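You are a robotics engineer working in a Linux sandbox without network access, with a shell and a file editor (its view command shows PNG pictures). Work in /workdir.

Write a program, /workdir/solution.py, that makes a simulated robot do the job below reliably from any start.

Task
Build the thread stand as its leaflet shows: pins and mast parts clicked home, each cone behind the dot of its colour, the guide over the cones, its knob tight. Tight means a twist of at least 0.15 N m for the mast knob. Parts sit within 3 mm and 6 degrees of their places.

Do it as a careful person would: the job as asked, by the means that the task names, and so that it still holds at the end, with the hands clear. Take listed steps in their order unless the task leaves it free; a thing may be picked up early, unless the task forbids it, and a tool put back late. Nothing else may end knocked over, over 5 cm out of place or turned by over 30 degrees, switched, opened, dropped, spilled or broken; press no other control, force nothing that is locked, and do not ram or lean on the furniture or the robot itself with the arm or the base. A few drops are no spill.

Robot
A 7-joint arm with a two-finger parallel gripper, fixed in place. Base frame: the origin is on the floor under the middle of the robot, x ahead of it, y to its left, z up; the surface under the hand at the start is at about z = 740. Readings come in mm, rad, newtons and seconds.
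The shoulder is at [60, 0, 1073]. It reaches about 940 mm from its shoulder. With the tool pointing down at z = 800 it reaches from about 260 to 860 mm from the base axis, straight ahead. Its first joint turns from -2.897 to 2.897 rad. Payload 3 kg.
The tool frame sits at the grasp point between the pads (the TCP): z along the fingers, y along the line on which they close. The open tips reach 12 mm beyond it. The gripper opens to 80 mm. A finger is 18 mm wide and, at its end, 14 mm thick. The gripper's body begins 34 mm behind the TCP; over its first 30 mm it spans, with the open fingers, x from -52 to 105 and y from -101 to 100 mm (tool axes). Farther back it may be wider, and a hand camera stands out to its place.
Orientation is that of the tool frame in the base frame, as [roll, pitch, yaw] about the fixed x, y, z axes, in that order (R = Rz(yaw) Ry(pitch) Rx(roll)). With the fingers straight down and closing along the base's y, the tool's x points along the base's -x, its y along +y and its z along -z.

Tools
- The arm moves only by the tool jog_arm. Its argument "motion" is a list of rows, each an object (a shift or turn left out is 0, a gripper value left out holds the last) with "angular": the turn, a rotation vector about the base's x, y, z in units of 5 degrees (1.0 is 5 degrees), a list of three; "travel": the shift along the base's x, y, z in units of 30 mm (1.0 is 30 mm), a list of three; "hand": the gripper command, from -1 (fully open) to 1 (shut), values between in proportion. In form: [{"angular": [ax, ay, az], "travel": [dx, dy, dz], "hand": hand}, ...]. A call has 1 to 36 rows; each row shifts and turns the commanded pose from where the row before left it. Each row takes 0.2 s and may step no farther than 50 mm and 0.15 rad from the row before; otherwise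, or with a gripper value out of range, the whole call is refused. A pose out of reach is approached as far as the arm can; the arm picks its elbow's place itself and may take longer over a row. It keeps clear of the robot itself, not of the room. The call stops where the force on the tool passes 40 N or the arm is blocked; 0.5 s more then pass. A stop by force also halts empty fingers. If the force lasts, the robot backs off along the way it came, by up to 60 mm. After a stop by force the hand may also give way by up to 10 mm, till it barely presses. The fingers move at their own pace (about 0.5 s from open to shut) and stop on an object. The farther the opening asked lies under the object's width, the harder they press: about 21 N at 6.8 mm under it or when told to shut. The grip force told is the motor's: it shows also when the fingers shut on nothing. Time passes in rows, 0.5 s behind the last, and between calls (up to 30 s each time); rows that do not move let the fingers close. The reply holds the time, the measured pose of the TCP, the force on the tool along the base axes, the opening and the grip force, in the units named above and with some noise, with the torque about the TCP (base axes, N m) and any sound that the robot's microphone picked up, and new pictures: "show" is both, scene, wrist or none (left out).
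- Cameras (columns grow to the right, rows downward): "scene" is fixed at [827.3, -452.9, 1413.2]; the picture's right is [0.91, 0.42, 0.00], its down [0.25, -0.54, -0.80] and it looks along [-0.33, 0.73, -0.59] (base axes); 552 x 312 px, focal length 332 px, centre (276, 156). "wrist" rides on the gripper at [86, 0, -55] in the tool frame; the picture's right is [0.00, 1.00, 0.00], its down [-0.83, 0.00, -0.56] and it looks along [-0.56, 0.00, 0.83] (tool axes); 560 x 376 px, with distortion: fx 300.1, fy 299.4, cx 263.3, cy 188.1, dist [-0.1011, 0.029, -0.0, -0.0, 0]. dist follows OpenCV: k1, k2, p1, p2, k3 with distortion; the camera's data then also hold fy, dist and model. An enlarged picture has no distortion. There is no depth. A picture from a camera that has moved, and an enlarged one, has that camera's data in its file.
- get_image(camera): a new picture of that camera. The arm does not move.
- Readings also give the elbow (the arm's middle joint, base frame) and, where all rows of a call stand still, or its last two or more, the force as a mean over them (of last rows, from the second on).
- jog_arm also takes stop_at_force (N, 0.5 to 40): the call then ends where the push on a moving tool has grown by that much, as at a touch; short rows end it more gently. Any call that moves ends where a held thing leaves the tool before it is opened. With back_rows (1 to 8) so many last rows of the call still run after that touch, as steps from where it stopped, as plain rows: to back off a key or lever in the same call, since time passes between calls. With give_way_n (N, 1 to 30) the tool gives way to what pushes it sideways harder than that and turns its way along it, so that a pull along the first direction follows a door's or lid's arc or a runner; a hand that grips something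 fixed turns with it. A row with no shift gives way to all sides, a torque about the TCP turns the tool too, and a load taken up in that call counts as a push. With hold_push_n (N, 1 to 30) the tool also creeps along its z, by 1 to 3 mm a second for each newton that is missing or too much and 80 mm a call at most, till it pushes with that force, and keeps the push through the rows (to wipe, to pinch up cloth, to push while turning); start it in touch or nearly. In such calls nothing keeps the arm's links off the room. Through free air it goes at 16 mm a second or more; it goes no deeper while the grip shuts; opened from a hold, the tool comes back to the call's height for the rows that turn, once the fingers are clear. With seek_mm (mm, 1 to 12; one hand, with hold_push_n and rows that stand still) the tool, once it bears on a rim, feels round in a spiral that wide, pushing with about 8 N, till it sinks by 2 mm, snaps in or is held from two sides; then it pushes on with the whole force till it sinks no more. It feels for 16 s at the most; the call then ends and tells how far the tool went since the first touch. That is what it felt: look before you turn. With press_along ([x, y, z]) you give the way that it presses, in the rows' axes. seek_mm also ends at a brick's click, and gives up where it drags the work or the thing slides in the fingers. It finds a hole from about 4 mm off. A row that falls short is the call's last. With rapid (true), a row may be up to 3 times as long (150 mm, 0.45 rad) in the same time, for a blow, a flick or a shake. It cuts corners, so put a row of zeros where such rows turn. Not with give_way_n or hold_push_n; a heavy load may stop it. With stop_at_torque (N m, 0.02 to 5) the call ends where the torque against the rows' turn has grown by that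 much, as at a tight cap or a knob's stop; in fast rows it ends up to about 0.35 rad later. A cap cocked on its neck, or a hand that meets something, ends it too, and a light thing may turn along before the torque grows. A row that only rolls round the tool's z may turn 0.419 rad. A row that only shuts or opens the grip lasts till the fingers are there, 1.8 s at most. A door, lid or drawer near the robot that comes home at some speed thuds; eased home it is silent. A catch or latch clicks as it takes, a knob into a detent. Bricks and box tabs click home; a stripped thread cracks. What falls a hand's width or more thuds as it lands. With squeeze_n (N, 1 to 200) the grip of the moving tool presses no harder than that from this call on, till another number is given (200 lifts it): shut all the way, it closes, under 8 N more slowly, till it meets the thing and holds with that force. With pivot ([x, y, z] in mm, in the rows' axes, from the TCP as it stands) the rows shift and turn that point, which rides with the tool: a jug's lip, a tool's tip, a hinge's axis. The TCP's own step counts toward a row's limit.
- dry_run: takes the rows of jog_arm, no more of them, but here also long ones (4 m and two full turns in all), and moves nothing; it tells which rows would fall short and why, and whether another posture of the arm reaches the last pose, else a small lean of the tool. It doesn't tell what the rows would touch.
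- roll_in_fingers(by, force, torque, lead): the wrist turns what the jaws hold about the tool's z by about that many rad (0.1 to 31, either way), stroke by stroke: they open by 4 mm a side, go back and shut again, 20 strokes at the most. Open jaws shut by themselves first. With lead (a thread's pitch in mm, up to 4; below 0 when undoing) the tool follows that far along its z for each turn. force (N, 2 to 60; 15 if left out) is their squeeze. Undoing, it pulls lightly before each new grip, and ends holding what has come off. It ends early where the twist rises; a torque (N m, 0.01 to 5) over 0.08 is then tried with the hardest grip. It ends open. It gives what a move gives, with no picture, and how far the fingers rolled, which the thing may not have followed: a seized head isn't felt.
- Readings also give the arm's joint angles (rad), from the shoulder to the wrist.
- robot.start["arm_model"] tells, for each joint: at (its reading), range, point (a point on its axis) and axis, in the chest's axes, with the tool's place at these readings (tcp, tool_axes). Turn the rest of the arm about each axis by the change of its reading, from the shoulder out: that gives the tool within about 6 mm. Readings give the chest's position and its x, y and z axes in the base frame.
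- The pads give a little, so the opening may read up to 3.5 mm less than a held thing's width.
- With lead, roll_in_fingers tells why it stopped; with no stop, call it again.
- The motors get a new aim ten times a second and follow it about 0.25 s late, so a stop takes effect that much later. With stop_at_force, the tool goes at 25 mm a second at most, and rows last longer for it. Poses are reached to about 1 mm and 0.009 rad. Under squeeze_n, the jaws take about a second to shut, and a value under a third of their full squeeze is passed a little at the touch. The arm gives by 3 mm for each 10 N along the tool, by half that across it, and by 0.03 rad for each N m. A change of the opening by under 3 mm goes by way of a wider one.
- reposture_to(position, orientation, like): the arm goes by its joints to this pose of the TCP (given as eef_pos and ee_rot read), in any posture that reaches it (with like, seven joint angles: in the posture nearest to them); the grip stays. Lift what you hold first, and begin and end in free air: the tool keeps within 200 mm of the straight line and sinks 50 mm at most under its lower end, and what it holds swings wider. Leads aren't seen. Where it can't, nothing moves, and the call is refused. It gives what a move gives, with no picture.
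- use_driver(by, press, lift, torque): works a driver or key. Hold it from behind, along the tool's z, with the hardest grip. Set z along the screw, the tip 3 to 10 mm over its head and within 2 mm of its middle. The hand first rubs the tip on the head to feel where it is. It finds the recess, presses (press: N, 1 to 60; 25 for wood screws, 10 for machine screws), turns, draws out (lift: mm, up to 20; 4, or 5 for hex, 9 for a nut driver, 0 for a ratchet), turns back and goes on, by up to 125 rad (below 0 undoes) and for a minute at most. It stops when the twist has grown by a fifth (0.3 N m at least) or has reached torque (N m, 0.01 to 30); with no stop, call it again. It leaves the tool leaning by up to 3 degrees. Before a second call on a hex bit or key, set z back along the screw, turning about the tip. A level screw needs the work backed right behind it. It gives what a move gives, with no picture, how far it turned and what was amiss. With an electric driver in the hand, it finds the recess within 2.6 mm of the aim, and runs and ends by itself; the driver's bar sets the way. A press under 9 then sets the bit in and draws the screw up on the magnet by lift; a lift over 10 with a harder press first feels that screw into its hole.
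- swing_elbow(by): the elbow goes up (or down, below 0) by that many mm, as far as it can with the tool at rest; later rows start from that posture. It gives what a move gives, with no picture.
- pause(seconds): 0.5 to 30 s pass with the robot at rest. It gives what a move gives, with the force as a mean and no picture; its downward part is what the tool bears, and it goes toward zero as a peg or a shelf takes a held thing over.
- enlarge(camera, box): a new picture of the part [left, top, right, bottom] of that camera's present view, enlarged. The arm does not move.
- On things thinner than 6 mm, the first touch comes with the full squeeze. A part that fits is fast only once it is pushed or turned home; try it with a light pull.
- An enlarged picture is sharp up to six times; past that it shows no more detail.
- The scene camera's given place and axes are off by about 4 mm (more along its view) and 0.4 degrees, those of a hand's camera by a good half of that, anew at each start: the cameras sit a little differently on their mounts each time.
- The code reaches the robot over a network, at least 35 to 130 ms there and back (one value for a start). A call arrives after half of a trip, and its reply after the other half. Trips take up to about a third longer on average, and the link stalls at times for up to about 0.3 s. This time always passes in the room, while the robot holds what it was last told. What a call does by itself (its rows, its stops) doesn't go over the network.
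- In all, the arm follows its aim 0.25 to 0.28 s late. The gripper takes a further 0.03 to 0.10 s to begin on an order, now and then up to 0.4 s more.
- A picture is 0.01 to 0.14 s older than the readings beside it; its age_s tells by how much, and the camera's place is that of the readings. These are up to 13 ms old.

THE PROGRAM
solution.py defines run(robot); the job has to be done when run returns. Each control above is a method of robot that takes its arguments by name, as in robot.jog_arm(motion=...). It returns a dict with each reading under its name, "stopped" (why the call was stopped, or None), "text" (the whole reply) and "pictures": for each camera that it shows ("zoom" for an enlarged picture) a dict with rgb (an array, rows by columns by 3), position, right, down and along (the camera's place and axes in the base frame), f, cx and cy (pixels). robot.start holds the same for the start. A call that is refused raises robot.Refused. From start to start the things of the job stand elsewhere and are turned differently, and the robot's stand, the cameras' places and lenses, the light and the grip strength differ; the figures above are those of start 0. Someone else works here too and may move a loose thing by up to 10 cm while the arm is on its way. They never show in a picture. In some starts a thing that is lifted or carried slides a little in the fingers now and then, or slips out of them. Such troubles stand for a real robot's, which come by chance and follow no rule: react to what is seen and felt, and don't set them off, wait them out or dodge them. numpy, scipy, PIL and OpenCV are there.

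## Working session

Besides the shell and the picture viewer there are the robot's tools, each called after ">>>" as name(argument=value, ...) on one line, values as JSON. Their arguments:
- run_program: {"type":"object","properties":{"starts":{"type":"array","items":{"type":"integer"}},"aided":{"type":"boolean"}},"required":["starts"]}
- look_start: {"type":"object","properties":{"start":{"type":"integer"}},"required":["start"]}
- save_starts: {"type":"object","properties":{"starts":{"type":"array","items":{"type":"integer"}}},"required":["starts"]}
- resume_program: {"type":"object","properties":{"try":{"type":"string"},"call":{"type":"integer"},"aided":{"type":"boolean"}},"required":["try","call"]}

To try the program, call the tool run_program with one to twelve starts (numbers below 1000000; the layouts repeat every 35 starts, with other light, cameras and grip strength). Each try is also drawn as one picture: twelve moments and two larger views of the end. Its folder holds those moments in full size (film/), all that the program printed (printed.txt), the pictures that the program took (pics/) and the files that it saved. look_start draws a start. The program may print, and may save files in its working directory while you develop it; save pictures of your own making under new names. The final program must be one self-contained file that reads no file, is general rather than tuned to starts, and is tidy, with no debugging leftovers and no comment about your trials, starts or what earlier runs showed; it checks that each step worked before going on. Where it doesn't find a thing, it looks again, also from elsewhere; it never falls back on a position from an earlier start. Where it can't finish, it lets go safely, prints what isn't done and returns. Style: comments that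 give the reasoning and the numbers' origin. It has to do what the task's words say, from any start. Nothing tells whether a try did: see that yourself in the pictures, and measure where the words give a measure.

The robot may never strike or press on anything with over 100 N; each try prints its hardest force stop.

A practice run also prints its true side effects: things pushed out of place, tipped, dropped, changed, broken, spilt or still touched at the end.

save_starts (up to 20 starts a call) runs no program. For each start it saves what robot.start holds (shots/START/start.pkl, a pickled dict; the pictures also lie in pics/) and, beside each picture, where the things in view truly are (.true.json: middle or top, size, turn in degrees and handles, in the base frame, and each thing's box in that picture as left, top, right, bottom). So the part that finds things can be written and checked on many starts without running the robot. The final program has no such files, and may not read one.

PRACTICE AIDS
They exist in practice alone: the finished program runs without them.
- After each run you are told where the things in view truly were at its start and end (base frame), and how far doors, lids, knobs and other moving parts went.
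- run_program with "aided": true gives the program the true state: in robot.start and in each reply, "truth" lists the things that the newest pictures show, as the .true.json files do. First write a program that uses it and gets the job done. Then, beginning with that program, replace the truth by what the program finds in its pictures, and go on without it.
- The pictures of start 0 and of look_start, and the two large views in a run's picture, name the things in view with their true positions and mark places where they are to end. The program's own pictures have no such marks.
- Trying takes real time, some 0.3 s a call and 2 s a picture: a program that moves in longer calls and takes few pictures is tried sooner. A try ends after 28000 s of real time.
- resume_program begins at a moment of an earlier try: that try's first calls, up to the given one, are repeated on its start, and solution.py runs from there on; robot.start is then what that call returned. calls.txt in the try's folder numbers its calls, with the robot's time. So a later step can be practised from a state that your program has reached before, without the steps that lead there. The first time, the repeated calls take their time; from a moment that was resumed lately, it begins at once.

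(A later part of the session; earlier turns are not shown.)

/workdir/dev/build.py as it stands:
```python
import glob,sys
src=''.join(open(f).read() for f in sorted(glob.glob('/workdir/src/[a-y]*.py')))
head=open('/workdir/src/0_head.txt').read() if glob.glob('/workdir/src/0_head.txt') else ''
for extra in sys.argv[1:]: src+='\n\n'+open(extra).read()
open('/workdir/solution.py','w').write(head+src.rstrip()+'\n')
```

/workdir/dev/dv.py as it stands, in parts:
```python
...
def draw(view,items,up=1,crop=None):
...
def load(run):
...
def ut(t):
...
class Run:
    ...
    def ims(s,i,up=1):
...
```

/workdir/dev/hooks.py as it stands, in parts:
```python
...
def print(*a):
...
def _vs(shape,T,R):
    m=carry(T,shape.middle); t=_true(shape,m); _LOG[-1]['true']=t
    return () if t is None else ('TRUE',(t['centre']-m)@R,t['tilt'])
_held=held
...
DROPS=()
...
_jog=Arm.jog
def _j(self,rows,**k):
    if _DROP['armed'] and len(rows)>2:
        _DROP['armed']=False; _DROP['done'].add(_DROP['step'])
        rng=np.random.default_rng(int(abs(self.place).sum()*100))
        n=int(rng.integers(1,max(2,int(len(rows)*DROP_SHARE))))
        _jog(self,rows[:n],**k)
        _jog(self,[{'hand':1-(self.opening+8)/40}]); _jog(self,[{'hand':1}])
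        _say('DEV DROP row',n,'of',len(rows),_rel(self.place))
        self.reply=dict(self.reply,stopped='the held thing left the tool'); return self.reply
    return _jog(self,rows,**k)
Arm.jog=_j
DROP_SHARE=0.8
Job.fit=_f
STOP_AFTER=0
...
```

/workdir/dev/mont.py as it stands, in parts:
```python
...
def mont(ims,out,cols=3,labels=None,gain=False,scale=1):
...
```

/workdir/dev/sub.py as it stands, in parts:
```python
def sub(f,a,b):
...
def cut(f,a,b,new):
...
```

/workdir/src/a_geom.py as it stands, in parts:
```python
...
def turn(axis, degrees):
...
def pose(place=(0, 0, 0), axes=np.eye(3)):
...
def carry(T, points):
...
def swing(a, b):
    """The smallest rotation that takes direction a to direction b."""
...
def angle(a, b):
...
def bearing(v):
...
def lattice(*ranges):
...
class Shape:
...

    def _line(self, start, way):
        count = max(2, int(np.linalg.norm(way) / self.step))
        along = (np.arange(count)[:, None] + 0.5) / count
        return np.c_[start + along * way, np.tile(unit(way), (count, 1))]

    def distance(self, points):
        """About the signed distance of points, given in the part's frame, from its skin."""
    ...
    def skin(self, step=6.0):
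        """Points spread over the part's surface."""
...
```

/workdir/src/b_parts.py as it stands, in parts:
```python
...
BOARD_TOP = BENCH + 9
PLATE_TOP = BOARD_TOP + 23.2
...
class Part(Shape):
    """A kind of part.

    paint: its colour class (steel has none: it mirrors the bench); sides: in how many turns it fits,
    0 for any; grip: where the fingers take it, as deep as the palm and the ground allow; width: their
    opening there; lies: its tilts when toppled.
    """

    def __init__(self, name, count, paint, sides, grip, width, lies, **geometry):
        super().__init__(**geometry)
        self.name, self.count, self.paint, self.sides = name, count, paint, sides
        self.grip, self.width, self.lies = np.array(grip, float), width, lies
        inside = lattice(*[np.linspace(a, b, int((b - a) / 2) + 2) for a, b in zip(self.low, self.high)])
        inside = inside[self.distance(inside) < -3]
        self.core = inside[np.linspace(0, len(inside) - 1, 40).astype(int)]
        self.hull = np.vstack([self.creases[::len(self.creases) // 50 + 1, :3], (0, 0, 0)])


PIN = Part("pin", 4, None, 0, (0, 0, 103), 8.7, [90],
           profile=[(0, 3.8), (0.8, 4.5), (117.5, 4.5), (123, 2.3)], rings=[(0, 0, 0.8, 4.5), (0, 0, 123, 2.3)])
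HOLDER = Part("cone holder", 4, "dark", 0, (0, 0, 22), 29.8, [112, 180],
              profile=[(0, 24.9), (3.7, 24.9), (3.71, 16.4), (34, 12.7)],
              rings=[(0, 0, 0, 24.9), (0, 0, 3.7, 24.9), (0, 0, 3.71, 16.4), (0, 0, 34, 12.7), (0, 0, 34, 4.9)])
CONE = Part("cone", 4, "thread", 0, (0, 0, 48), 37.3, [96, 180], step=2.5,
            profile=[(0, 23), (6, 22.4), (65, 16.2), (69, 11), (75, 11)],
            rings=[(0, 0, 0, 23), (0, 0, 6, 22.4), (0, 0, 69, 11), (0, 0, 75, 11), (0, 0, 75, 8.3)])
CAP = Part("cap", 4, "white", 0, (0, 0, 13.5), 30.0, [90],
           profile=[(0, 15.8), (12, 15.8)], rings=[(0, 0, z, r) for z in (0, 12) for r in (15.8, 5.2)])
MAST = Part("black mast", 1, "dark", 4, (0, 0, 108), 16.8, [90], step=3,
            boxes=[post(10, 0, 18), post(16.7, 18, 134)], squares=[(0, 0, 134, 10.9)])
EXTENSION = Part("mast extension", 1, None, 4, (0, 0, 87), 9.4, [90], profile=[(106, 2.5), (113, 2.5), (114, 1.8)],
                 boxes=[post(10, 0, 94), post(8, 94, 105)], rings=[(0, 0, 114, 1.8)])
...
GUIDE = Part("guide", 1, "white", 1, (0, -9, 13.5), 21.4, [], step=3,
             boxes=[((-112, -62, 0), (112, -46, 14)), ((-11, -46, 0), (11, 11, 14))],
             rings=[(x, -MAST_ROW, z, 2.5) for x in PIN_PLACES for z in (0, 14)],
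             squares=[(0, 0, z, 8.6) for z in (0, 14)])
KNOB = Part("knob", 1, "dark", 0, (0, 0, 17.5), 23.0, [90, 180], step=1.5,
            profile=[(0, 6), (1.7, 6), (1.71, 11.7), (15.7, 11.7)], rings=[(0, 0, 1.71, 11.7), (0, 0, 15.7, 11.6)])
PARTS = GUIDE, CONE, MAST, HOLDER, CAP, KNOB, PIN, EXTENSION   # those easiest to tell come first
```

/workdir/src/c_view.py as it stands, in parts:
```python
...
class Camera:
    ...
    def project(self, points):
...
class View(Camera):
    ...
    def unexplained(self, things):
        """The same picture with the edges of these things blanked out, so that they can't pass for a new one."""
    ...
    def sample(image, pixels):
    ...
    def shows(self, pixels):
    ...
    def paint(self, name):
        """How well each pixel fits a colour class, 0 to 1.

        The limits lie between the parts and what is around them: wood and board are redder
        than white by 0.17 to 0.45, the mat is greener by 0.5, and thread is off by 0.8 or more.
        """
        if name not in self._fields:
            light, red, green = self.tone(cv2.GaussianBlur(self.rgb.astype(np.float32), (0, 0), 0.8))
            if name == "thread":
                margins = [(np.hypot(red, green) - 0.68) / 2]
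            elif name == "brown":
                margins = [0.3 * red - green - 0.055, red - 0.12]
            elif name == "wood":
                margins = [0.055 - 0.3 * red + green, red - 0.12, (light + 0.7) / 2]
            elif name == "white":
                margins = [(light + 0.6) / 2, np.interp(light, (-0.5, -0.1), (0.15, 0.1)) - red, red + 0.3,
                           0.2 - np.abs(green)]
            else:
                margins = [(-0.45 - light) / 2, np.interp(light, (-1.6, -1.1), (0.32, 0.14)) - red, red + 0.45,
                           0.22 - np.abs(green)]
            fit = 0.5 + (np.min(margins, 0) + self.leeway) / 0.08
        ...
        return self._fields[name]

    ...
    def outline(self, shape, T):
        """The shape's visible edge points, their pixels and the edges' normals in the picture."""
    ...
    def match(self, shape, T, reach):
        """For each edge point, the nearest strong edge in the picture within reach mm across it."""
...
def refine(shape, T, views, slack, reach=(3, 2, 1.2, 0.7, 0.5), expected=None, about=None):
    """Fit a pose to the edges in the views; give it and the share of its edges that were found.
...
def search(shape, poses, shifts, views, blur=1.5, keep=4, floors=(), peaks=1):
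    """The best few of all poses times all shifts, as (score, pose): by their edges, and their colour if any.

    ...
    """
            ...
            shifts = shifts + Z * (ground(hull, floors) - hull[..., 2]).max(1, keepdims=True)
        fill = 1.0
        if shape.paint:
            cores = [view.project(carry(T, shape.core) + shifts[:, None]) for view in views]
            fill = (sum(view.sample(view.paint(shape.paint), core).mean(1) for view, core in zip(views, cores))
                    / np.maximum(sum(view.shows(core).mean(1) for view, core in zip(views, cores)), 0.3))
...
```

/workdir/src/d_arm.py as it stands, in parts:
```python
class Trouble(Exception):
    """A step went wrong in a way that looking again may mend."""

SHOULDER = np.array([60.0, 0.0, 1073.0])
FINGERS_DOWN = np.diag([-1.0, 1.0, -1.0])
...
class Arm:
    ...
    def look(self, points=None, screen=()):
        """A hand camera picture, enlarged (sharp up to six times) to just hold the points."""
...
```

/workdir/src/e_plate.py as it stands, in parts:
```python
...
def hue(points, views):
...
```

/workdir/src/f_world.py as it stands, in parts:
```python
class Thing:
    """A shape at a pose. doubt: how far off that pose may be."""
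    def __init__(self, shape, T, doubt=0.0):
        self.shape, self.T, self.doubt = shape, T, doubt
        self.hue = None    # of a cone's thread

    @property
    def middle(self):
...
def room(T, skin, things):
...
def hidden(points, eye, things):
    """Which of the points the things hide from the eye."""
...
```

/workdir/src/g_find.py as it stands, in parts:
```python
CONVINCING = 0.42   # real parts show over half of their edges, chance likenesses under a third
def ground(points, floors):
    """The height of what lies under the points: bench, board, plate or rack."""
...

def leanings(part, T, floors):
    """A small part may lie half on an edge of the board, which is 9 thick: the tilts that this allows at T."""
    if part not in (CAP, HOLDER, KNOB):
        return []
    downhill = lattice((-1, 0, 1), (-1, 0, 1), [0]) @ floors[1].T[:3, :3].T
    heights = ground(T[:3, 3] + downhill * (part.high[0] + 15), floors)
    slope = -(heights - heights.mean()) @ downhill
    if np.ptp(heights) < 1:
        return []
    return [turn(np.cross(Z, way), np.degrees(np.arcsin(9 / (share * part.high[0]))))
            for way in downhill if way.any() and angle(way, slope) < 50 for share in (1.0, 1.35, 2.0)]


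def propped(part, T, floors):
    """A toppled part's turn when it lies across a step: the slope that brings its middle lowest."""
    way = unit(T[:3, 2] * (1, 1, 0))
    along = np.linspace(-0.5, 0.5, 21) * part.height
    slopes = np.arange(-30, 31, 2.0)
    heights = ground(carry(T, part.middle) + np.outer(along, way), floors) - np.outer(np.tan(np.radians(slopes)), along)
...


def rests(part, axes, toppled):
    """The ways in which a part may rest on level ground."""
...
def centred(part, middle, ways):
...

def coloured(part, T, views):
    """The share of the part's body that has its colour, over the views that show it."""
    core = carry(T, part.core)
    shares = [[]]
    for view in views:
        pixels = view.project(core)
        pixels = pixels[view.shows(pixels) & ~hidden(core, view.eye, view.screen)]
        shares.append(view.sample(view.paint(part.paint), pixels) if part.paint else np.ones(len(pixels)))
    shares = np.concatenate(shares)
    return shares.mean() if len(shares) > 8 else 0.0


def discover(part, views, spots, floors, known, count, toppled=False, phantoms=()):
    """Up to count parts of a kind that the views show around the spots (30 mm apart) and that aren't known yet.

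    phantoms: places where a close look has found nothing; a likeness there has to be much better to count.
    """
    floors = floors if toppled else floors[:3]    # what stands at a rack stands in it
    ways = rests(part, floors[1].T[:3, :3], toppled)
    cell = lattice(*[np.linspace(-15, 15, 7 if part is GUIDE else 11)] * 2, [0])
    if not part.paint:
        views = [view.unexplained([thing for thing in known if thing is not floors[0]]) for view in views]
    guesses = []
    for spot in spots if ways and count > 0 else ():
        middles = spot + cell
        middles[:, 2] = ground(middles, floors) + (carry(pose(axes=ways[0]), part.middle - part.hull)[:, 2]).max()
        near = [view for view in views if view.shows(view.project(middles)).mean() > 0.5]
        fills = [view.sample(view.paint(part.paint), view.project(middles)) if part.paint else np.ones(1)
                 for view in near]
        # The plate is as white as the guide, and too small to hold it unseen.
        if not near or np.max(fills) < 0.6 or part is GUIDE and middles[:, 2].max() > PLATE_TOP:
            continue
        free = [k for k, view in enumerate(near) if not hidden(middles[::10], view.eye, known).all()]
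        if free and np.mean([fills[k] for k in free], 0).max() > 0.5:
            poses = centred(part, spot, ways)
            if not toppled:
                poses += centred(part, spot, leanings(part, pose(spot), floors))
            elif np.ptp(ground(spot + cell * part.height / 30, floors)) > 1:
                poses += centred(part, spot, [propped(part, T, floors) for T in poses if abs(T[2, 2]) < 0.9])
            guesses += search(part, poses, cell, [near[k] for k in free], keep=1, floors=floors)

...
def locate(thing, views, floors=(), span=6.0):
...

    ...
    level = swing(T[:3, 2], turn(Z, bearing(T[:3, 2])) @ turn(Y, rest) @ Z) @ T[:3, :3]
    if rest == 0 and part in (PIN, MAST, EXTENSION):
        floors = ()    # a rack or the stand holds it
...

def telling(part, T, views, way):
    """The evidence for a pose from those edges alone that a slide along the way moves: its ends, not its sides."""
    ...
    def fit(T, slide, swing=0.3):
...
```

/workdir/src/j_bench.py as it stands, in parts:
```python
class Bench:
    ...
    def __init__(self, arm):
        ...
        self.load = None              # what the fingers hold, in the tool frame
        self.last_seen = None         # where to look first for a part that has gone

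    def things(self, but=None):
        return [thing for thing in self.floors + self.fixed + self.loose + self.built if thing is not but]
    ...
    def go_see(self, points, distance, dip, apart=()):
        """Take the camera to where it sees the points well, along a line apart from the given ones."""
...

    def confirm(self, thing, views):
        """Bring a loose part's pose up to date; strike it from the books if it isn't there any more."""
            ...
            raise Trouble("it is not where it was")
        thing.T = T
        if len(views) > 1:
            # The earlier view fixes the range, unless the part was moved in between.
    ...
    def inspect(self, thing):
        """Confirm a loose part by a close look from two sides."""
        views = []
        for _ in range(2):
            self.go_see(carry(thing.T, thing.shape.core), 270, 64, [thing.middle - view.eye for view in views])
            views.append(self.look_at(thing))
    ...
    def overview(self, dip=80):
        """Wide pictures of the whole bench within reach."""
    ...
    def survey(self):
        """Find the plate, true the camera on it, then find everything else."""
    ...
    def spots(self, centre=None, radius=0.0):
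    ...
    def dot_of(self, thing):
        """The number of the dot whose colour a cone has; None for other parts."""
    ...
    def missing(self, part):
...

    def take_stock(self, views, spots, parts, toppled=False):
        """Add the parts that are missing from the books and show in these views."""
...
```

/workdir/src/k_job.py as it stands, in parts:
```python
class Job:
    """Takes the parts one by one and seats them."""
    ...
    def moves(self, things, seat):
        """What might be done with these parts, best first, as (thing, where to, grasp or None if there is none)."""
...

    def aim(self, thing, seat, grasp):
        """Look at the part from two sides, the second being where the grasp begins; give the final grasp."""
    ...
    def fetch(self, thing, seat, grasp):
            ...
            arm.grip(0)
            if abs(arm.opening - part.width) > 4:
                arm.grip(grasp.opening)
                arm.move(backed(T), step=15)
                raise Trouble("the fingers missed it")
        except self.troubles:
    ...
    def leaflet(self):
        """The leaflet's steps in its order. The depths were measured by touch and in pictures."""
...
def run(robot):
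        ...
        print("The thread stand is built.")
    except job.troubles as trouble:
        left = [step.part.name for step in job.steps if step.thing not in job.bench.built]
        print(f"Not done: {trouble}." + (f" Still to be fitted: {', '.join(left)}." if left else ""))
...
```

View /workdir/pics/a.png

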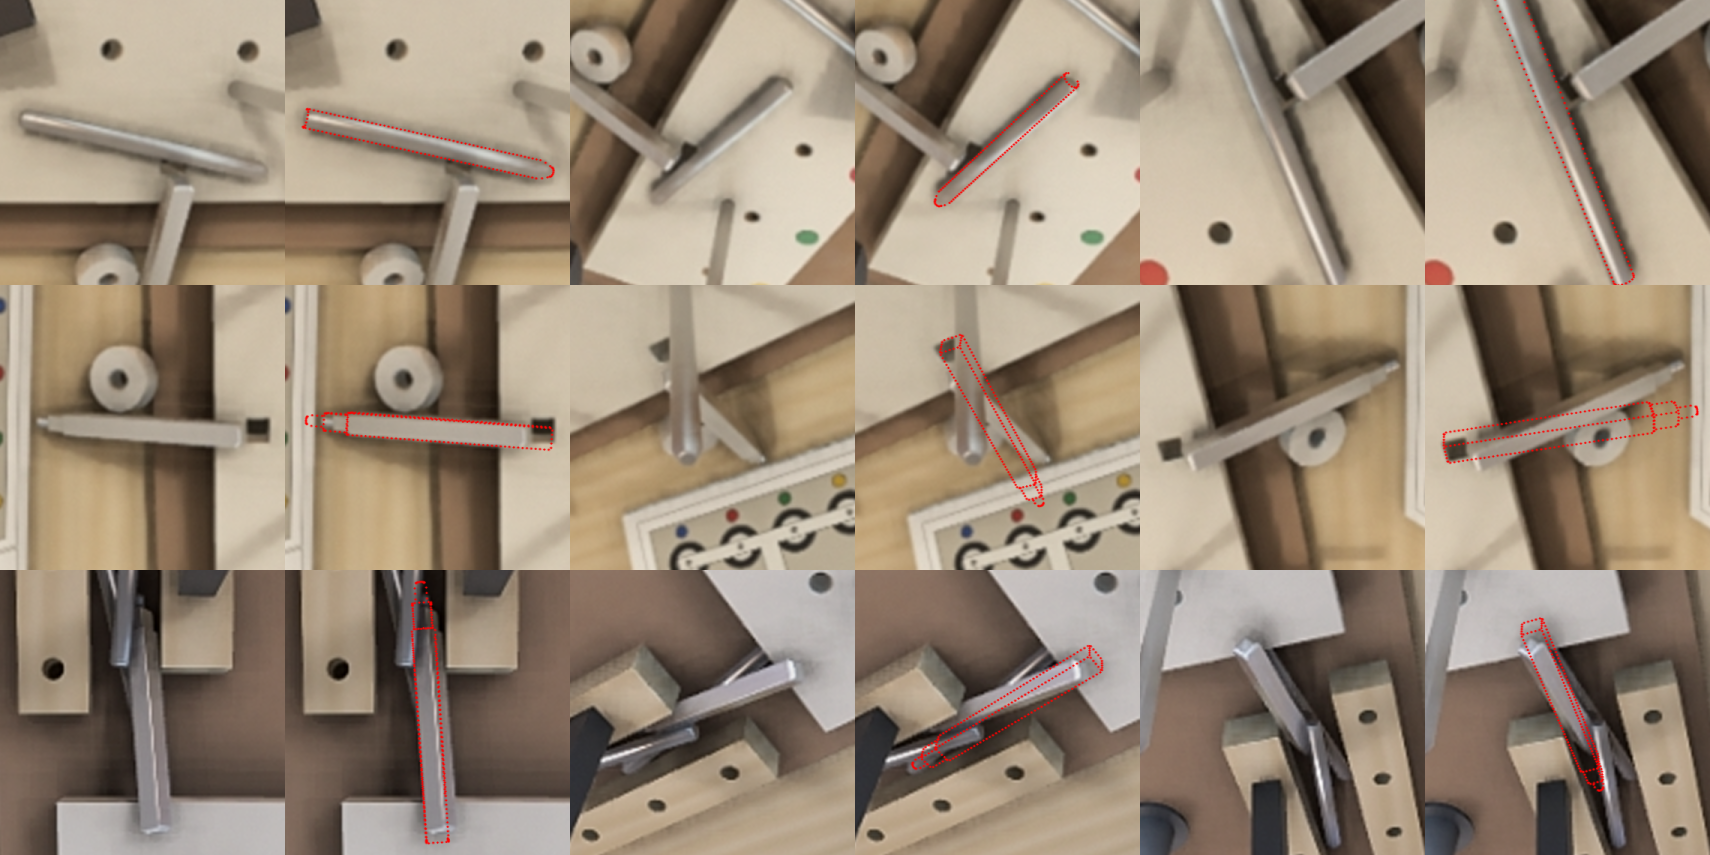

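```bash
cd /workdir && export OMP_NUM_THREADS=1 && cp -r src /tmp/src_020 && cat > /tmp/e1.py <<'E'
exec(open('/workdir/dev/sub.py').read())
sub('a_geom.py','''    def _line(self, start, way):''','''    def paint_at(self, T):
        """Its colour class. Steel has none while it stands and mirrors the bench; lying, it mirrors the grey room."""
        return self.paint or ("grey" if abs(T[2, 2]) < 0.6 else None)

    def _line(self, start, way):''')
sub('b_parts.py','''    paint: its colour class (steel has none: it mirrors the bench); sides: in how many turns it fits,
    0 for any; grip: where the fingers take it, as deep as the palm and the ground allow; width: their
    opening there; lies: its tilts when toppled.''','''    paint: its colour class, None for steel; sides: in how many turns it fits, 0 for any; grip: where the
    fingers take it, as deep as the palm and the ground allow; width: their opening there; lies: its tilts
    when toppled.''')
sub('b_parts.py','''        self.hull = np.vstack([self.creases[::len(self.creases) // 50 + 1, :3], (0, 0, 0)])
''','''        self.hull = np.vstack([self.creases[::len(self.creases) // 50 + 1, :3], (0, 0, 0)])
        if len(self.profile) and np.diff(self.profile[:, 0]).max() > 50:
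            self.hull = np.vstack([self.hull, self.skin(20)])   # its flank may lie on a rack or an edge
''')
sub('c_view.py','''            elif name == "white":''','''            elif name == "grey":
                margins = [0.14 - red, red + 0.3, 0.2 - np.abs(green)]
            elif name == "white":''')
sub('c_view.py','''        fill = 1.0
        if shape.paint:
            cores = [view.project(carry(T, shape.core) + shifts[:, None]) for view in views]
            fill = (sum(view.sample(view.paint(shape.paint), core).mean(1) for view, core in zip(views, cores))''','''        fill, paint = 1.0, shape.paint_at(T)
        if paint:
            cores = [view.project(carry(T, shape.core) + shifts[:, None]) for view in views]
            fill = (sum(view.sample(view.paint(paint), core).mean(1) for view, core in zip(views, cores))''')
cut('g_find.py','def leanings(','def propped(','''def leanings(part, T, floors):
    """The turns that a part near T may have when it doesn't rest level.

    A toppled one may slope either way. A small one may stand half on an edge of the board, which is 9 thick.
    """
    if T[2, 2] < 0.7:
        across = np.cross(T[:3, 2], Z) + 1e-6 * X
        return [turn(Z, yaw) @ turn(across, slope) @ T[:3, :3] for yaw in (-2, 0, 2) for slope in range(-12, 13, 3)]
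    downhill = lattice((-1, 0, 1), (-1, 0, 1), [0]) @ floors[1].T[:3, :3].T
    heights = ground(T[:3, 3] + downhill * (part.high[0] + 15), floors)
    slope = -(heights - heights.mean()) @ downhill
    if part not in (CAP, HOLDER, KNOB) or np.ptp(heights) < 1:
        return []
    return [turn(np.cross(Z, way), np.degrees(np.arcsin(9 / (share * part.high[0]))))
            for way in downhill if way.any() and angle(way, slope) < 50 for share in (1.0, 1.35, 2.0)]


''')
cut('g_find.py','def coloured(','def telling(','''def coloured(part, T, views):
    """The share of the part's body that has its colour, over the views that show it."""
    core, paint = carry(T, part.core), part.paint_at(T)
    shares = [[]]
    for view in views:
        pixels = view.project(core)
        pixels = pixels[view.shows(pixels) & ~hidden(core, view.eye, view.screen)]
        shares.append(view.sample(view.paint(paint), pixels) if paint else np.ones(len(pixels)))
    shares = np.concatenate(shares)
    return shares.mean() if len(shares) > 8 else 0.0


def likenesses(part, views, spots, floors, known, toppled):
    """For each spot, the pose within 15 of it that looks most like the part, best first."""
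    ways = rests(part, floors[1].T[:3, :3], toppled)
    cell = lattice(*[np.linspace(-15, 15, 7 if part is GUIDE else 11)] * 2, [0])
    guesses = []
    for spot in spots if ways else ():
        middles, paint = spot + cell, part.paint_at(ways[0])
        middles[:, 2] = ground(middles, floors) + ((part.middle - part.hull) @ ways[0][2]).max()
        near = [view for view in views if view.shows(view.project(middles)).mean() > 0.5]
        # The plate is as white as the guide, and too small to hold it unseen.
        if not near or part is GUIDE and middles[:, 2].max() > PLATE_TOP:
            continue
        # Across a step, a toppled part's middle is up to 16 over the ground.
        stepped = toppled and np.ptp(ground(spot + cell * part.height / 30, floors)) > 1
        probes = np.vstack([middles + up * Z for up in ((0, 8, 16) if stepped else [0])])
        fills = [view.sample(view.paint(paint), view.project(probes)) if paint else np.ones(1) for view in near]
        if np.max(fills) < 0.6:
            continue
        free = [k for k, view in enumerate(near) if not hidden(middles[::10], view.eye, known).all()]
        if free and np.mean([fills[k] for k in free], 0).max() > 0.5:
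            poses = centred(part, spot, ways if toppled else ways + leanings(part, pose(spot), floors))
            if stepped:
                slopes = [propped(part, T, floors) for T in poses if abs(T[2, 2]) < 0.9]
                poses += centred(part, spot, [R for R in slopes if not np.isclose(R[2, 2], ways[0][2, 2])])
            guesses += search(part, poses, cell, [near[k] for k in free], keep=1, floors=floors)
    return [Thing(part, T, 2.0) for _, T in sorted(guesses, key=lambda guess: -guess[0])]


def discover(part, views, spots, floors, known, count, fallen=False, phantoms=()):
    """Up to count parts of a kind that the views show around the spots (30 mm apart) and that aren't known yet.

    What stands at a rack stands in it; a fallen part may also stand on it, or lie anywhere.
    phantoms: places where a close look has found nothing; a likeness there has to be much better to count.
    """
    if not part.paint:
        views = [view.unexplained([thing for thing in known if thing is not floors[0]]) for view in views]
    for view in views:
        view.screen = known

    def vacant(thing, others):
        # Core points lie 3 mm inside the part, so they can't be right next to another one.
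        # Heights are less sure: a part may seem sunk into what it rests on.
        core = carry(thing.T, part.core)
        return all((other.distance(core) < (-2 if other in under else 2)).mean() < 0.25 for other in others)

    fits = []
    for under, toppled in [(floors[:3], False)] + fallen * [(floors, False), (floors, True)]:
        others, tried = [thing for thing in known if thing not in floors[len(under):]], []
        for thing in likenesses(part, views, spots, under, known, toppled):
            if len(tried) < 2 * count + 5 and vacant(thing, others) and all(math.dist(thing.middle, p) > 7 for p in tried):
                tried.append(thing.middle)
                near = [view for view in views if view.shows(view.project(carry(thing.T, part.core))).mean() > 0.3]
                thing.T, quality = locate(thing, near, under, span=4)
                if vacant(thing, others):
                    fits.append((quality - 0.15 * sum(math.dist(thing.middle, p) < 12 for p in phantoms), thing))
    things = []
    for quality, thing in sorted(fits, key=lambda fit: -fit[0]):
        if len(things) < count and quality > CONVINCING and vacant(thing, things):
            things.append(thing)
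    return things


def locate(thing, views, floors=(), span=6.0):
    """A part's exact pose within span of where it is thought to be, and how well that fits the views.

    A picture says little about range, so a pose that rests level on the floors (or, without any, keeps
    its height) is preferred to a freely fitted one, which has to fit clearly better.
    """
    part, T = thing.shape, thing.T
    tilt = angle(T[:3, 2], Z)
    rest = min([0] + part.lies, key=lambda rest: abs(rest - tilt))
    level = swing(T[:3, 2], turn(Z, bearing(T[:3, 2])) @ turn(Y, rest) @ Z) @ T[:3, :3]
    if rest == 0 and part in SLIM:
        floors = ()    # a rack or the stand holds it
    steps = np.arange(-span, span + 0.1, 1.0)
    shifts = lattice(steps, steps, [0])

    def fits(guesses, slack):
        return [refine(part, guess, views, slack, reach=(2, 1.5, 1, 0.7, 0.5)) for guess in guesses]

    def best_places(ways, **options):
        return [guess for _, guess in search(part, centred(part, thing.middle, ways), shifts, views,
                                             blur=0.8, floors=floors, **options)]

    # Thin steel looks much the same anywhere along the line of sight, so several places are tried.
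    guesses = best_places([level], peaks=1 if part.paint else 3) + ([] if floors else centred(part, thing.middle, [level]))
    best = max(fits(guesses, (4, 4, 0.01, 0.01, 0.01, 10)), key=lambda fit: fit[1], default=(T, 0.0))
    if floors:
        guesses = [T, best[0]] + best_places(leanings(part, T, floors), keep=2)
        aslant = max(fits(guesses, (4, 4, 2, 10, 10, 10)), key=lambda fit: fit[1])
        if aslant[1] > best[1] + 0.07:
            best = aslant
    # Coloured shade can spoil the colour test, so a very good fit may do without it.
    # Lying steel may not: any strip of shadow has its outline.
    return best[0], best[1] * min(1.0, (0.65 if part.paint else 0.4) + 0.7 * coloured(part, best[0], views))


''')
sub('b_parts.py','''PARTS = GUIDE''','''SLIM = PIN, MAST, EXTENSION
PARTS = GUIDE''')
sub('k_job.py','part in (PIN, MAST, EXTENSION)','part in SLIM')
E
python3 /tmp/e1.py && cat > /tmp/s4.py <<'E'
exec(open('/workdir/dev/dv.py').read())
from multiprocessing import Pool
S=[('019_start15',11,1),('019_start15',20,2),('019_start15',25,3),('019_start15',35,1),('019_start16',9,1),('019_start16',14,2),('019_start16',19,3),('019_start16',24,2),('019_start16',29,1),('019_start16',34,1),('019_start17',9,1),('019_start17',16,2),('019_start17',21,3),('019_start17',30,1),('019_start17',35,1),('019_start18',15,1),('019_start18',20,2),('019_start18',39,1),('018_start4',63,1)]
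if len(sys.argv)>1: S=[S[int(a)] for a in sys.argv[1:]]
_loc=locate; Q=[]
def locate(thing,views,*a,**k):
    T,q=_loc(thing,views,*a,**k); Q.append((q,T)); return T,q
def one(s):
    r,i,c=s; R=Run(r); e=R.log[i]; part=globals()[e['shape']]; vs=R.views(i); t=time.time(); Q[:]=[]
    known=[ut(x) for x in e['known']]; floors=known[:len(e['floors'])]
    f=discover(part,vs,e['spots'],floors,known,c,True)
    rel=lambda T:(*carry(np.linalg.inv(R.frame),carry(T,part.middle)).round().astype(int).tolist(),round(angle(T[:3,2],Z)))
    top=[]
    for q,T in sorted(Q,key=lambda x:-x[0]):
        if all(math.dist(rel(T)[:3],p[1][:3])>12 for p in top) and len(top)<c+3: top.append((round(100*q),rel(T)))
    print(r[-2:],i,part.name,'%.0fs'%(time.time()-t),len(f),top,flush=True)
    return draw(vs[0],[(part,x.T) for x in f]),'%s:%d'%(r[-2:],i)
with Pool(2) as p: out=p.map(one,S,1)
mont([o[0] for o in out],'/workdir/pics/a.png',4,[o[1] for o in out],scale=.85)
E
timeout 570 python3 /tmp/s4.py
```

```text
15 20 pin 40s 2 [(79, (40, 39, 59, 0)), (65, (257, 66, -1, 91)), (58, (241, 59, 1, 90)), (47, (277, 76, -1, 90)), (36, (56, 36, 59, 0))]
15 11 pin 65s 1 [(65, (40, 39, 59, 0)), (31, (-123, 167, 26, 0)), (31, (16, 83, 35, 0)), (27, (13, 31, 59, 0))]
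15 25 pin 67s 3 [(74, (74, 9, 59, 0)), (70, (39, 144, -28, 90)), (64, (250, 62, 0, 86)), (51, (10, 151, -29, 89)), (42, (234, 54, -1, 90)), (40, (67, 138, -31, 90))]
15 35 mast extension 60s 1 [(50, (25, 148, -25, 95)), (49, (14, 148, -33, 90)), (47, (285, 37, -21, 90)), (47, (257, 39, -16, 96))]
16 9 pin 59s 1 [(74, (-26, 22, 54, 0)), (27, (85, 177, 22, 0)), (26, (-54, 71, -3, 90)), (25, (-97, 4, 54, 0))]
16 14 pin 45s 2 [(69, (-25, 22, 54, 0)), (61, (85, 33, 54, 0)), (27, (195, 39, 31, 0)), (26, (79, 77, -3, 90)), (26, (-41, 26, 54, 0))]
16 24 pin 24s 2 [(69, (269, 55, 31, 0)), (68, (85, 33, 54, 0)), (62, (128, 64, -1, 90)), (44, (253, 12, 31, 0)), (40, (122, 39, -3, 90))]
16 19 pin 41s 3 [(76, (-26, 22, 54, 0)), (70, (84, 33, 54, 0)), (55, (129, 63, -3, 90)), (40, (135, 88, -3, 90)), (36, (-40, 20, 54, 0)), (35, (123, 40, -3, 90))]
16 34 black mast 15s 1 [(69, (139, 6, 4, 74)), (57, (124, 0, 8, 106)), (45, (109, -6, 12, 105)), (33, (160, 14, -1, 85))]
16 29 mast extension 56s 1 [(56, (2, 117, -16, 112)), (50, (178, 107, 27, 0)), (45, (2, 136, -25, 102)), (40, (132, 84, -4, 95))]
17 9 pin 68s 1 [(71, (-1, 22, 63, 0)), (29, (-66, -52, 6, 90)), (25, (-84, 69, 6, 90)), (24, (11, 43, 63, 0))]
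17 16 pin 49s 2 [(71, (-1, 21, 63, 0)), (70, (157, 51, 39, 0)), (59, (339, 67, 40, 0)), (54, (333, 66, 60, 0)), (37, (225, 17, 60, 0))]
17 21 pin 40s 2 [(73, (213, 49, 39, 0)), (66, (157, 50, 39, 0)), (41, (9, 25, 63, 0)), (38, (80, -52, 6, 90)), (34, (50, -52, 6, 90)), (32, (214, 79, 39, 0))]
17 30 mast extension 32s 1 [(55, (307, 6, 35, 0)), (46, (214, 50, 35, 0)), (43, (159, 51, 35, 0)), (43, (153, 62, 35, 0))]
17 35 black mast 21s 1 [(63, (181, 15, 45, 0)), (25, (163, -1, 45, 0)), (25, (160, -14, 26, 107)), (25, (207, 10, 45, 0))]
18 15 pin 56s 1 [(69, (56, 4, 65, 0)), (57, (198, 70, 41, 0)), (42, (198, 70, 62, 0)), (36, (39, 68, 8, 90))]
18 39 black mast 7s 1 [(56, (124, 25, 70, 0)), (30, (134, -174, 47, 0)), (29, (138, 17, 70, 0)), (25, (107, 14, 70, 0))]
18 20 pin 48s 2 [(65, (56, 4, 65, 0)), (64, (125, 5, 64, 0)), (61, (199, 70, 41, 0)), (53, (257, 18, 41, 0)), (47, (199, 70, 62, 0))]
t4 63 pin 47s 1 [(42, (168, 22, 2, 90)), (37, (123, 22, 2, 90)), (36, (-93, 1, 59, 0)), (27, (84, 22, 2, 90))]
```

```bash
cd /workdir && export OMP_NUM_THREADS=1 && cat > /tmp/s5.py <<'E'
exec(open('/workdir/dev/dv.py').read())
R=Run('018_start4'); print(carry(np.linalg.inv(R.frame),(591,165,777)))
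e=R.log[63]; vs=R.views(63); known=[ut(x) for x in e['known']]; floors=known[:len(e['floors'])]
c=np.array([591,165,777.]); sp=e['spots'][np.linalg.norm((e['spots']-c)[:,:2],axis=1)<50]
f=discover(PIN,vs,sp,floors,known,1,True); ims=[]
vu=[v.unexplained(known[1:]) for v in vs]
for t in likenesses(PIN,vu,sp,floors,known,True): print(carry(np.linalg.inv(R.frame),t.middle),angle(t.T[:3,2],Z),bearing(R.frame[:3,:3].T@t.T[:3,2]))
for v,u in zip(vs,vu):
    p=v.project(c).astype(int)*2
    for w,items in ((v,[]),(u,[(PIN,t.T) for t in f])):
        im=np.pad(draw(w,items,2),((200,200),(200,200),(0,0)))
        ims.append(im[p[1]:p[1]+400,p[0]:p[0]+400])
mont(ims,'/workdir/pics/a.png',6,scale=.7)
E
python3 /tmp/s5.py
```

```text
[122.91  20.58   2.22]
[126.36  22.13   2.05] 90.0056936800638 0.13807920682880287
[130.9   22.08   2.05] 90.0056936800638 0.13807920682880287
[109.09  22.16   2.07] 89.99430631993617 -179.8619207931712
[120.05  28.79   2.06] 89.99390994323815 172.63807678936752
[90.05 28.79  2.08] 89.99390994323815 172.63807678936752
[89.95 11.21  2.08] 89.99508096934686 -168.61191825783197
[119.95  11.21   2.05] 89.99508096934686 -168.61191825783197
[150.04  28.79  -5.41] 106.0056936800638 0.14275338190269798
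[149.95  11.21   2.03] 90.0056936800638 0.13807920682880287
```

View /workdir/pics/a.png

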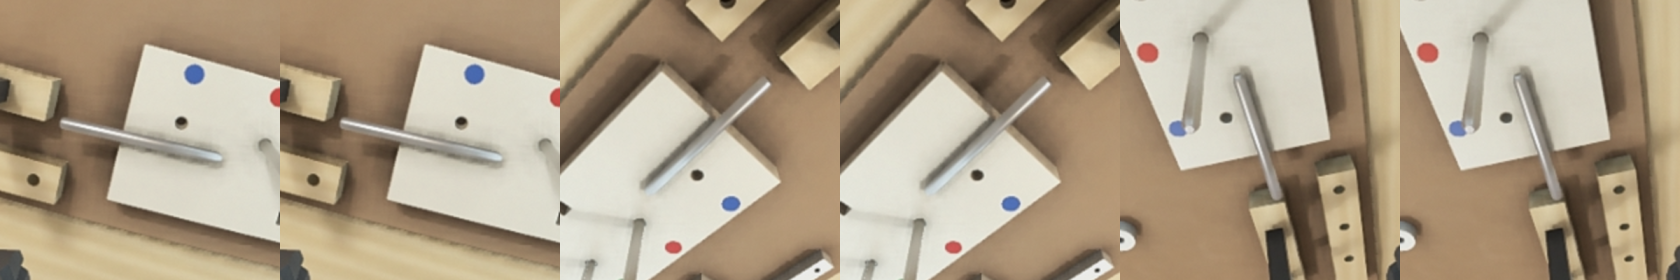

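```bash
cd /workdir && export OMP_NUM_THREADS=1 && cat > /tmp/s6.py <<'E'
exec(open('/workdir/dev/dv.py').read())
R=Run('018_start4'); rel=lambda p:carry(np.linalg.inv(R.frame),p)
e=R.log[63]; vs=R.views(63); known=[ut(x) for x in e['known']]; floors=known[:len(e['floors'])]
c=np.array([591,165,777.]); sp=e['spots'][np.linalg.norm((e['spots']-c)[:,:2],axis=1)<50]
vu=[v.unexplained(known[1:]) for v in vs]
for v in vs+vu: v.screen=known
ims=[]
for t in likenesses(PIN,vu,sp,floors,known,True)[:3:2]:
    T,q=locate(t,vu,floors,span=4); print(rel(carry(T,PIN.middle)),angle(T[:3,2],Z),bearing(R.frame[:3,:3].T@T[:3,2]),q,coloured(PIN,T,vu))
    print([refine(PIN,T,[v],[.01]*6,reach=(.5,))[1] for v in vu])
    for v in vu:
        p=v.project(c).astype(int)*4
        im=draw(v,[(PIN,T)],4); pts,found,n,s=v.match(PIN,T,.5)
        for f,k in zip(found,s): cv2.circle(im,tuple(((f+.5)*4).astype(int)),1,(0,255,0) if k>.5 else (0,0,255),-1)
        im=np.pad(im,((280,280),(280,280),(0,0)))
        ims.append(im[p[1]:p[1]+560,p[0]:p[0]+560])
mont(ims[:3],'/workdir/pics/a.png',3)
E
python3 /tmp/s6.py
```

```text
[123.02  22.06   2.05] 89.99983287267493 -0.694191709078649 0.37182577990195226 0.9822875378387315
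[np.float64(0.31743748323460963), np.float64(0.330629420508443), np.float64(0.43184670067989556)]
[111.87  22.25   2.06] 90.00003467306037 179.03141292771343 0.3155975301681362 0.9867117321282103
[np.float64(0.2653505181158355), np.float64(0.2533063368508776), np.float64(0.3888999397903332)]
```

View /workdir/pics/a.png

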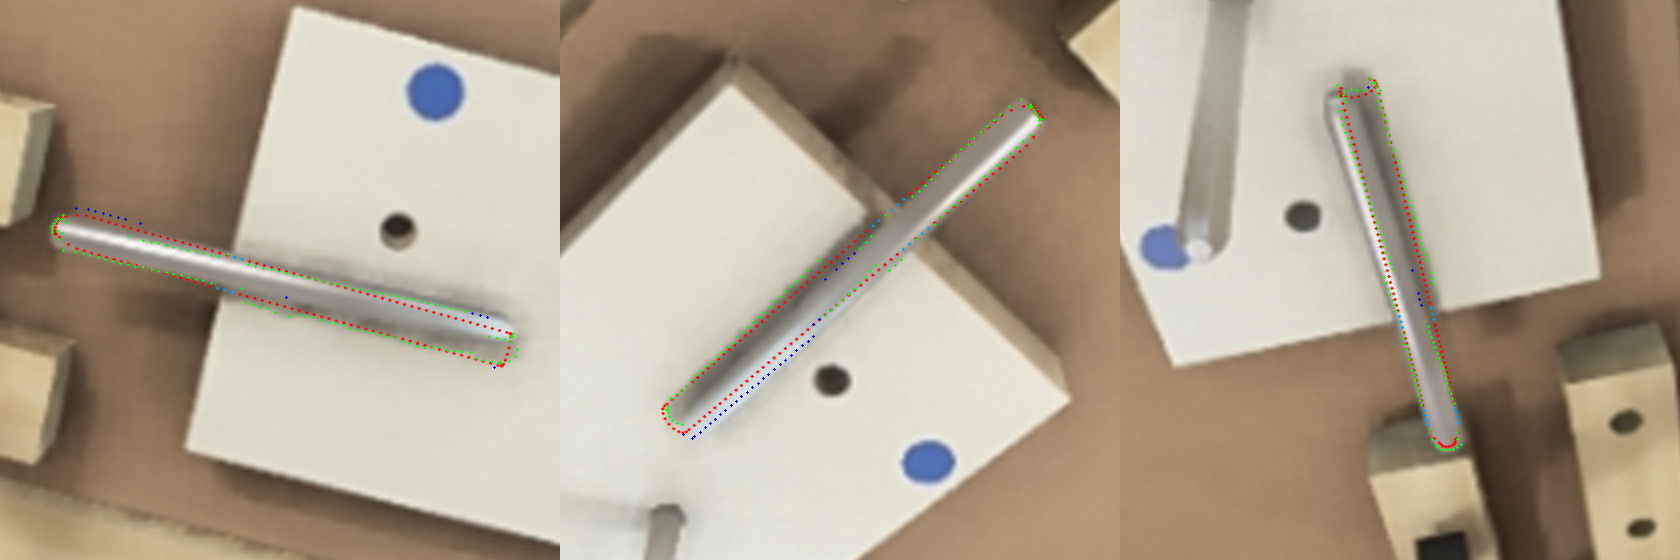

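```bash
cd /workdir && export OMP_NUM_THREADS=1 && cat > /tmp/e2.py <<'E'
exec(open('/workdir/dev/sub.py').read())
cut('g_find.py','    # Coloured shade can spoil the colour test','def telling(','''    T, quality = best
    share = coloured(part, T, views)
    if rest and not part.paint:
        # Highlight and shadow blur the outline of lying steel, but it is grey from end to end.
        return T, 1.25 * quality * share ** 2
    # Coloured shade can spoil the colour test, so a very good fit may do without it.
    return T, quality * min(1.0, 0.65 + 0.7 * share)


''')
cut('j_bench.py','    def confirm(','        thing.T = T\n        if len(views)','''    def strike(self, thing):
        """Take a loose part off the books: it has gone, or it never was more than a likeness."""
        self.loose.remove(thing)
        self.phantoms.append(thing.middle)
        self.last_seen = thing.middle

    def confirm(self, thing, views):
        """Bring a loose part's pose up to date, if it is still there."""
        T, quality = locate(thing, views[-1:], self.floors)
        if quality < CONVINCING:
            self.strike(thing)
            raise Trouble("it is not where it was")
''')
cut('j_bench.py','    def take_stock(',None,'''    def take_stock(self, views, spots, parts, fallen=False):
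        """Add the parts that are missing from the books and show in these views."""
        for part in filter(self.missing, parts):
            for thing in discover(part, views, spots, self.floors, self.things(), self.missing(part), fallen,
                                  self.phantoms):
                self.loose.append(thing)
                thing.stray = fallen
                if part is CONE:
                    thing.hue = hue(carry(thing.T, part.core), views)

    def look_around(self, centre):
        """Pictures of a stretch of bench from three sides."""
        centre = np.r_[centre[:2], BOARD_TOP + 30]
        views = []
        for dip in (80, 56, 56):
            self.go_see(centre[None], 310, dip, [centre - view.eye for view in views])
            views.append(self.arm.look())
        return views

    def hunt(self, part):
        """Look for a part that has gone: near where it was, then all over the bench."""
        if self.missing(part) and self.last_seen is not None:
            self.take_stock(self.look_around(self.last_seen), self.spots(self.last_seen, 190), [part], fallen=True)
        if self.missing(part):
            self.take_stock(self.overview(dip=72 - 8 * (self.vain % 3)), self.spots(), [part], fallen=True)
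        if self.missing(part):
            # It may lie in a light that spoils its colour, or have been struck off wrongly: be less strict.
            self.vain += 1
            self.arm.leeway, self.phantoms = min(0.12, 0.04 * self.vain), []
            if self.vain > 7:
                raise Lost(f"a {part.name} is nowhere to be seen")
''')
sub('j_bench.py','''        self.last_seen = None         # where to look first for a part that has gone
''','''        self.last_seen = None         # where to look first for a part that has gone
        self.vain = 0                 # how many hunts have found nothing
''')
sub('f_world.py','''        self.hue = None    # of a cone's thread
''','''        self.hue = None       # of a cone's thread
        self.stray = False    # whether it had to be hunted for
''')
sub('d_arm.py','''SHOULDER = np''','''class Lost(Exception):
    """A part can't be found, however long the hunt."""


SHOULDER = np''')
cut('k_job.py','        for _ in range(2):\n            things = [thing for thing in bench.loose if thing.shape is step.part','    def aim(','''        for inspected in False, True:
            things = [thing for thing in bench.loose if thing.shape is step.part and bench.dot_of(thing) == step.dot]
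            # A stray part goes first: it may be in the others' way.
            things.sort(key=lambda thing: (not thing.stray, np.linalg.norm(thing.middle - SHOULDER)))
            for thing, seat, grasp in self.moves(things, step.seat):
                if grasp:
                    return thing, seat, grasp
            for thing in things:
                if inspected and thing.stray:
                    bench.strike(thing)
                elif not inspected:
                    bench.inspect(thing)
            bench.hunt(step.part)
        raise Trouble("none is found that can be taken")

''')
sub('k_job.py','''            if abs(arm.opening - part.width) > 4:
''','''            if abs(arm.opening - part.width) > 4:
                if arm.empty:
                    bench.strike(thing)
''')
sub('k_job.py','''    except job.troubles as trouble:
        left''','''    except (*job.troubles, Lost) as trouble:
        left''')
sub('/workdir/dev/hooks.py','''        _jog(self,rows[:n],**k)
''','''        _jog(self,rows[:n],**k)
        if DROP_TILT:
            w=turn(Z,rng.uniform(0,360))@X*DROP_TILT/15
            _jog(self,[{'angular':list(w),'travel':[0,0,.3]}]*3)
''')
sub('/workdir/dev/hooks.py','''DROP_SHARE=0.8
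''','''DROP_SHARE=0.8; DROP_TILT=0; ONLY=()
_build=Job.build
def _b(self):
    if not ONLY: return _build(self)
    self.bench.survey(); self.steps=self.leaflet()
    for k in ONLY: self.fit(self.steps[k])
Job.build=_b
''')
sub('/workdir/dev/hooks.py',"'TRUE',(t['centre']-m)@R,t['tilt'])","'TRUE',(t['centre']-m)@R,t['tilt'],t.get('yaw'),'y%.0f'%bearing(T[:3,2]))")
E
python3 /tmp/e2.py && timeout 500 python3 /tmp/s4.py 1 2 3 6 8 12 18 && python3 - <<'E'
import json,glob
f=glob.glob('/workdir/shots/4/pics/*scene*.true.json')[0]
for t in json.load(open(f))['things']:
    if 'pin' in t['name'] or 'exten' in t['name']: print(t)
E
```

```text
15 20 pin 37s 2 [(79, (40, 39, 59, 0)), (77, (257, 66, -1, 91)), (52, (241, 59, 1, 90)), (40, (277, 76, -1, 90)), (39, (12, 44, 14, 81))]
15 25 pin 62s 3 [(85, (39, 144, -28, 90)), (78, (250, 62, 0, 86)), (74, (74, 9, 59, 0)), (60, (10, 151, -29, 89)), (33, (67, 138, -31, 90)), (31, (94, 163, 26, 0))]
15 35 mast extension 60s 1 [(59, (285, 37, -21, 90)), (58, (257, 39, -16, 96)), (55, (14, 148, -33, 90)), (50, (48, 145, -30, 90))]
16 19 pin 42s 3 [(76, (-26, 22, 54, 0)), (70, (84, 33, 54, 0)), (68, (129, 63, -3, 90)), (44, (123, 40, -3, 90)), (36, (-40, 20, 54, 0)), (34, (-61, 82, 54, 0))]
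17 21 pin 34s 2 [(73, (213, 49, 39, 0)), (66, (157, 50, 39, 0)), (42, (80, -52, 6, 90)), (41, (9, 25, 63, 0)), (38, (50, -52, 6, 90)), (35, (59, 64, 6, 90))]
16 29 mast extension 55s 1 [(64, (2, 117, -16, 112)), (50, (178, 107, 27, 0)), (43, (124, 60, -2, 90)), (43, (2, 136, -25, 102))]
t4 63 pin 48s 1 [(45, (123, 22, 2, 90)), (36, (-93, 1, 59, 0)), (32, (168, 22, 2, 90)), (30, (84, 22, 2, 90))]
{'name': 'spool pin', 'centre': [684.0, 151.0, 810.0], 'size': [9.0, 9.0, 123.0], 'yaw': -45.0, 'tilt': 0, 'foot_top_z': [749.0, 872.0], 'box': [323, 170, 330, 196]}
{'name': 'spool pin', 'centre': [719.0, 115.0, 810.0], 'size': [9.0, 9.0, 123.0], 'yaw': -45.0, 'tilt': 0, 'foot_top_z': [749.0, 872.0], 'box': [330, 182, 338, 209]}
{'name': 'spool pin', 'centre': [754.0, 80.0, 810.0], 'size': [9.0, 9.0, 123.0], 'yaw': -45.0, 'tilt': 0, 'foot_top_z': [749.0, 872.0], 'box': [338, 196, 347, 223]}
{'name': 'spool pin', 'centre': [790.0, 45.0, 810.0], 'size': [9.0, 9.0, 123.0], 'yaw': -45.0, 'tilt': 0, 'foot_top_z': [749.0, 872.0], 'box': [347, 211, 357, 238]}
```

```bash
cd /workdir && cat > /tmp/h1.py <<'E'
ONLY=(0,1,16,17); DROPS=(0,1,16,17); DROP_TILT=28; CPU_LIMIT=1100
E
python3 dev/build.py dev/hooks.py /tmp/h1.py && python3 -c "import ast;ast.parse(open('/workdir/solution.py').read())"
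```

```text
(no output)
```

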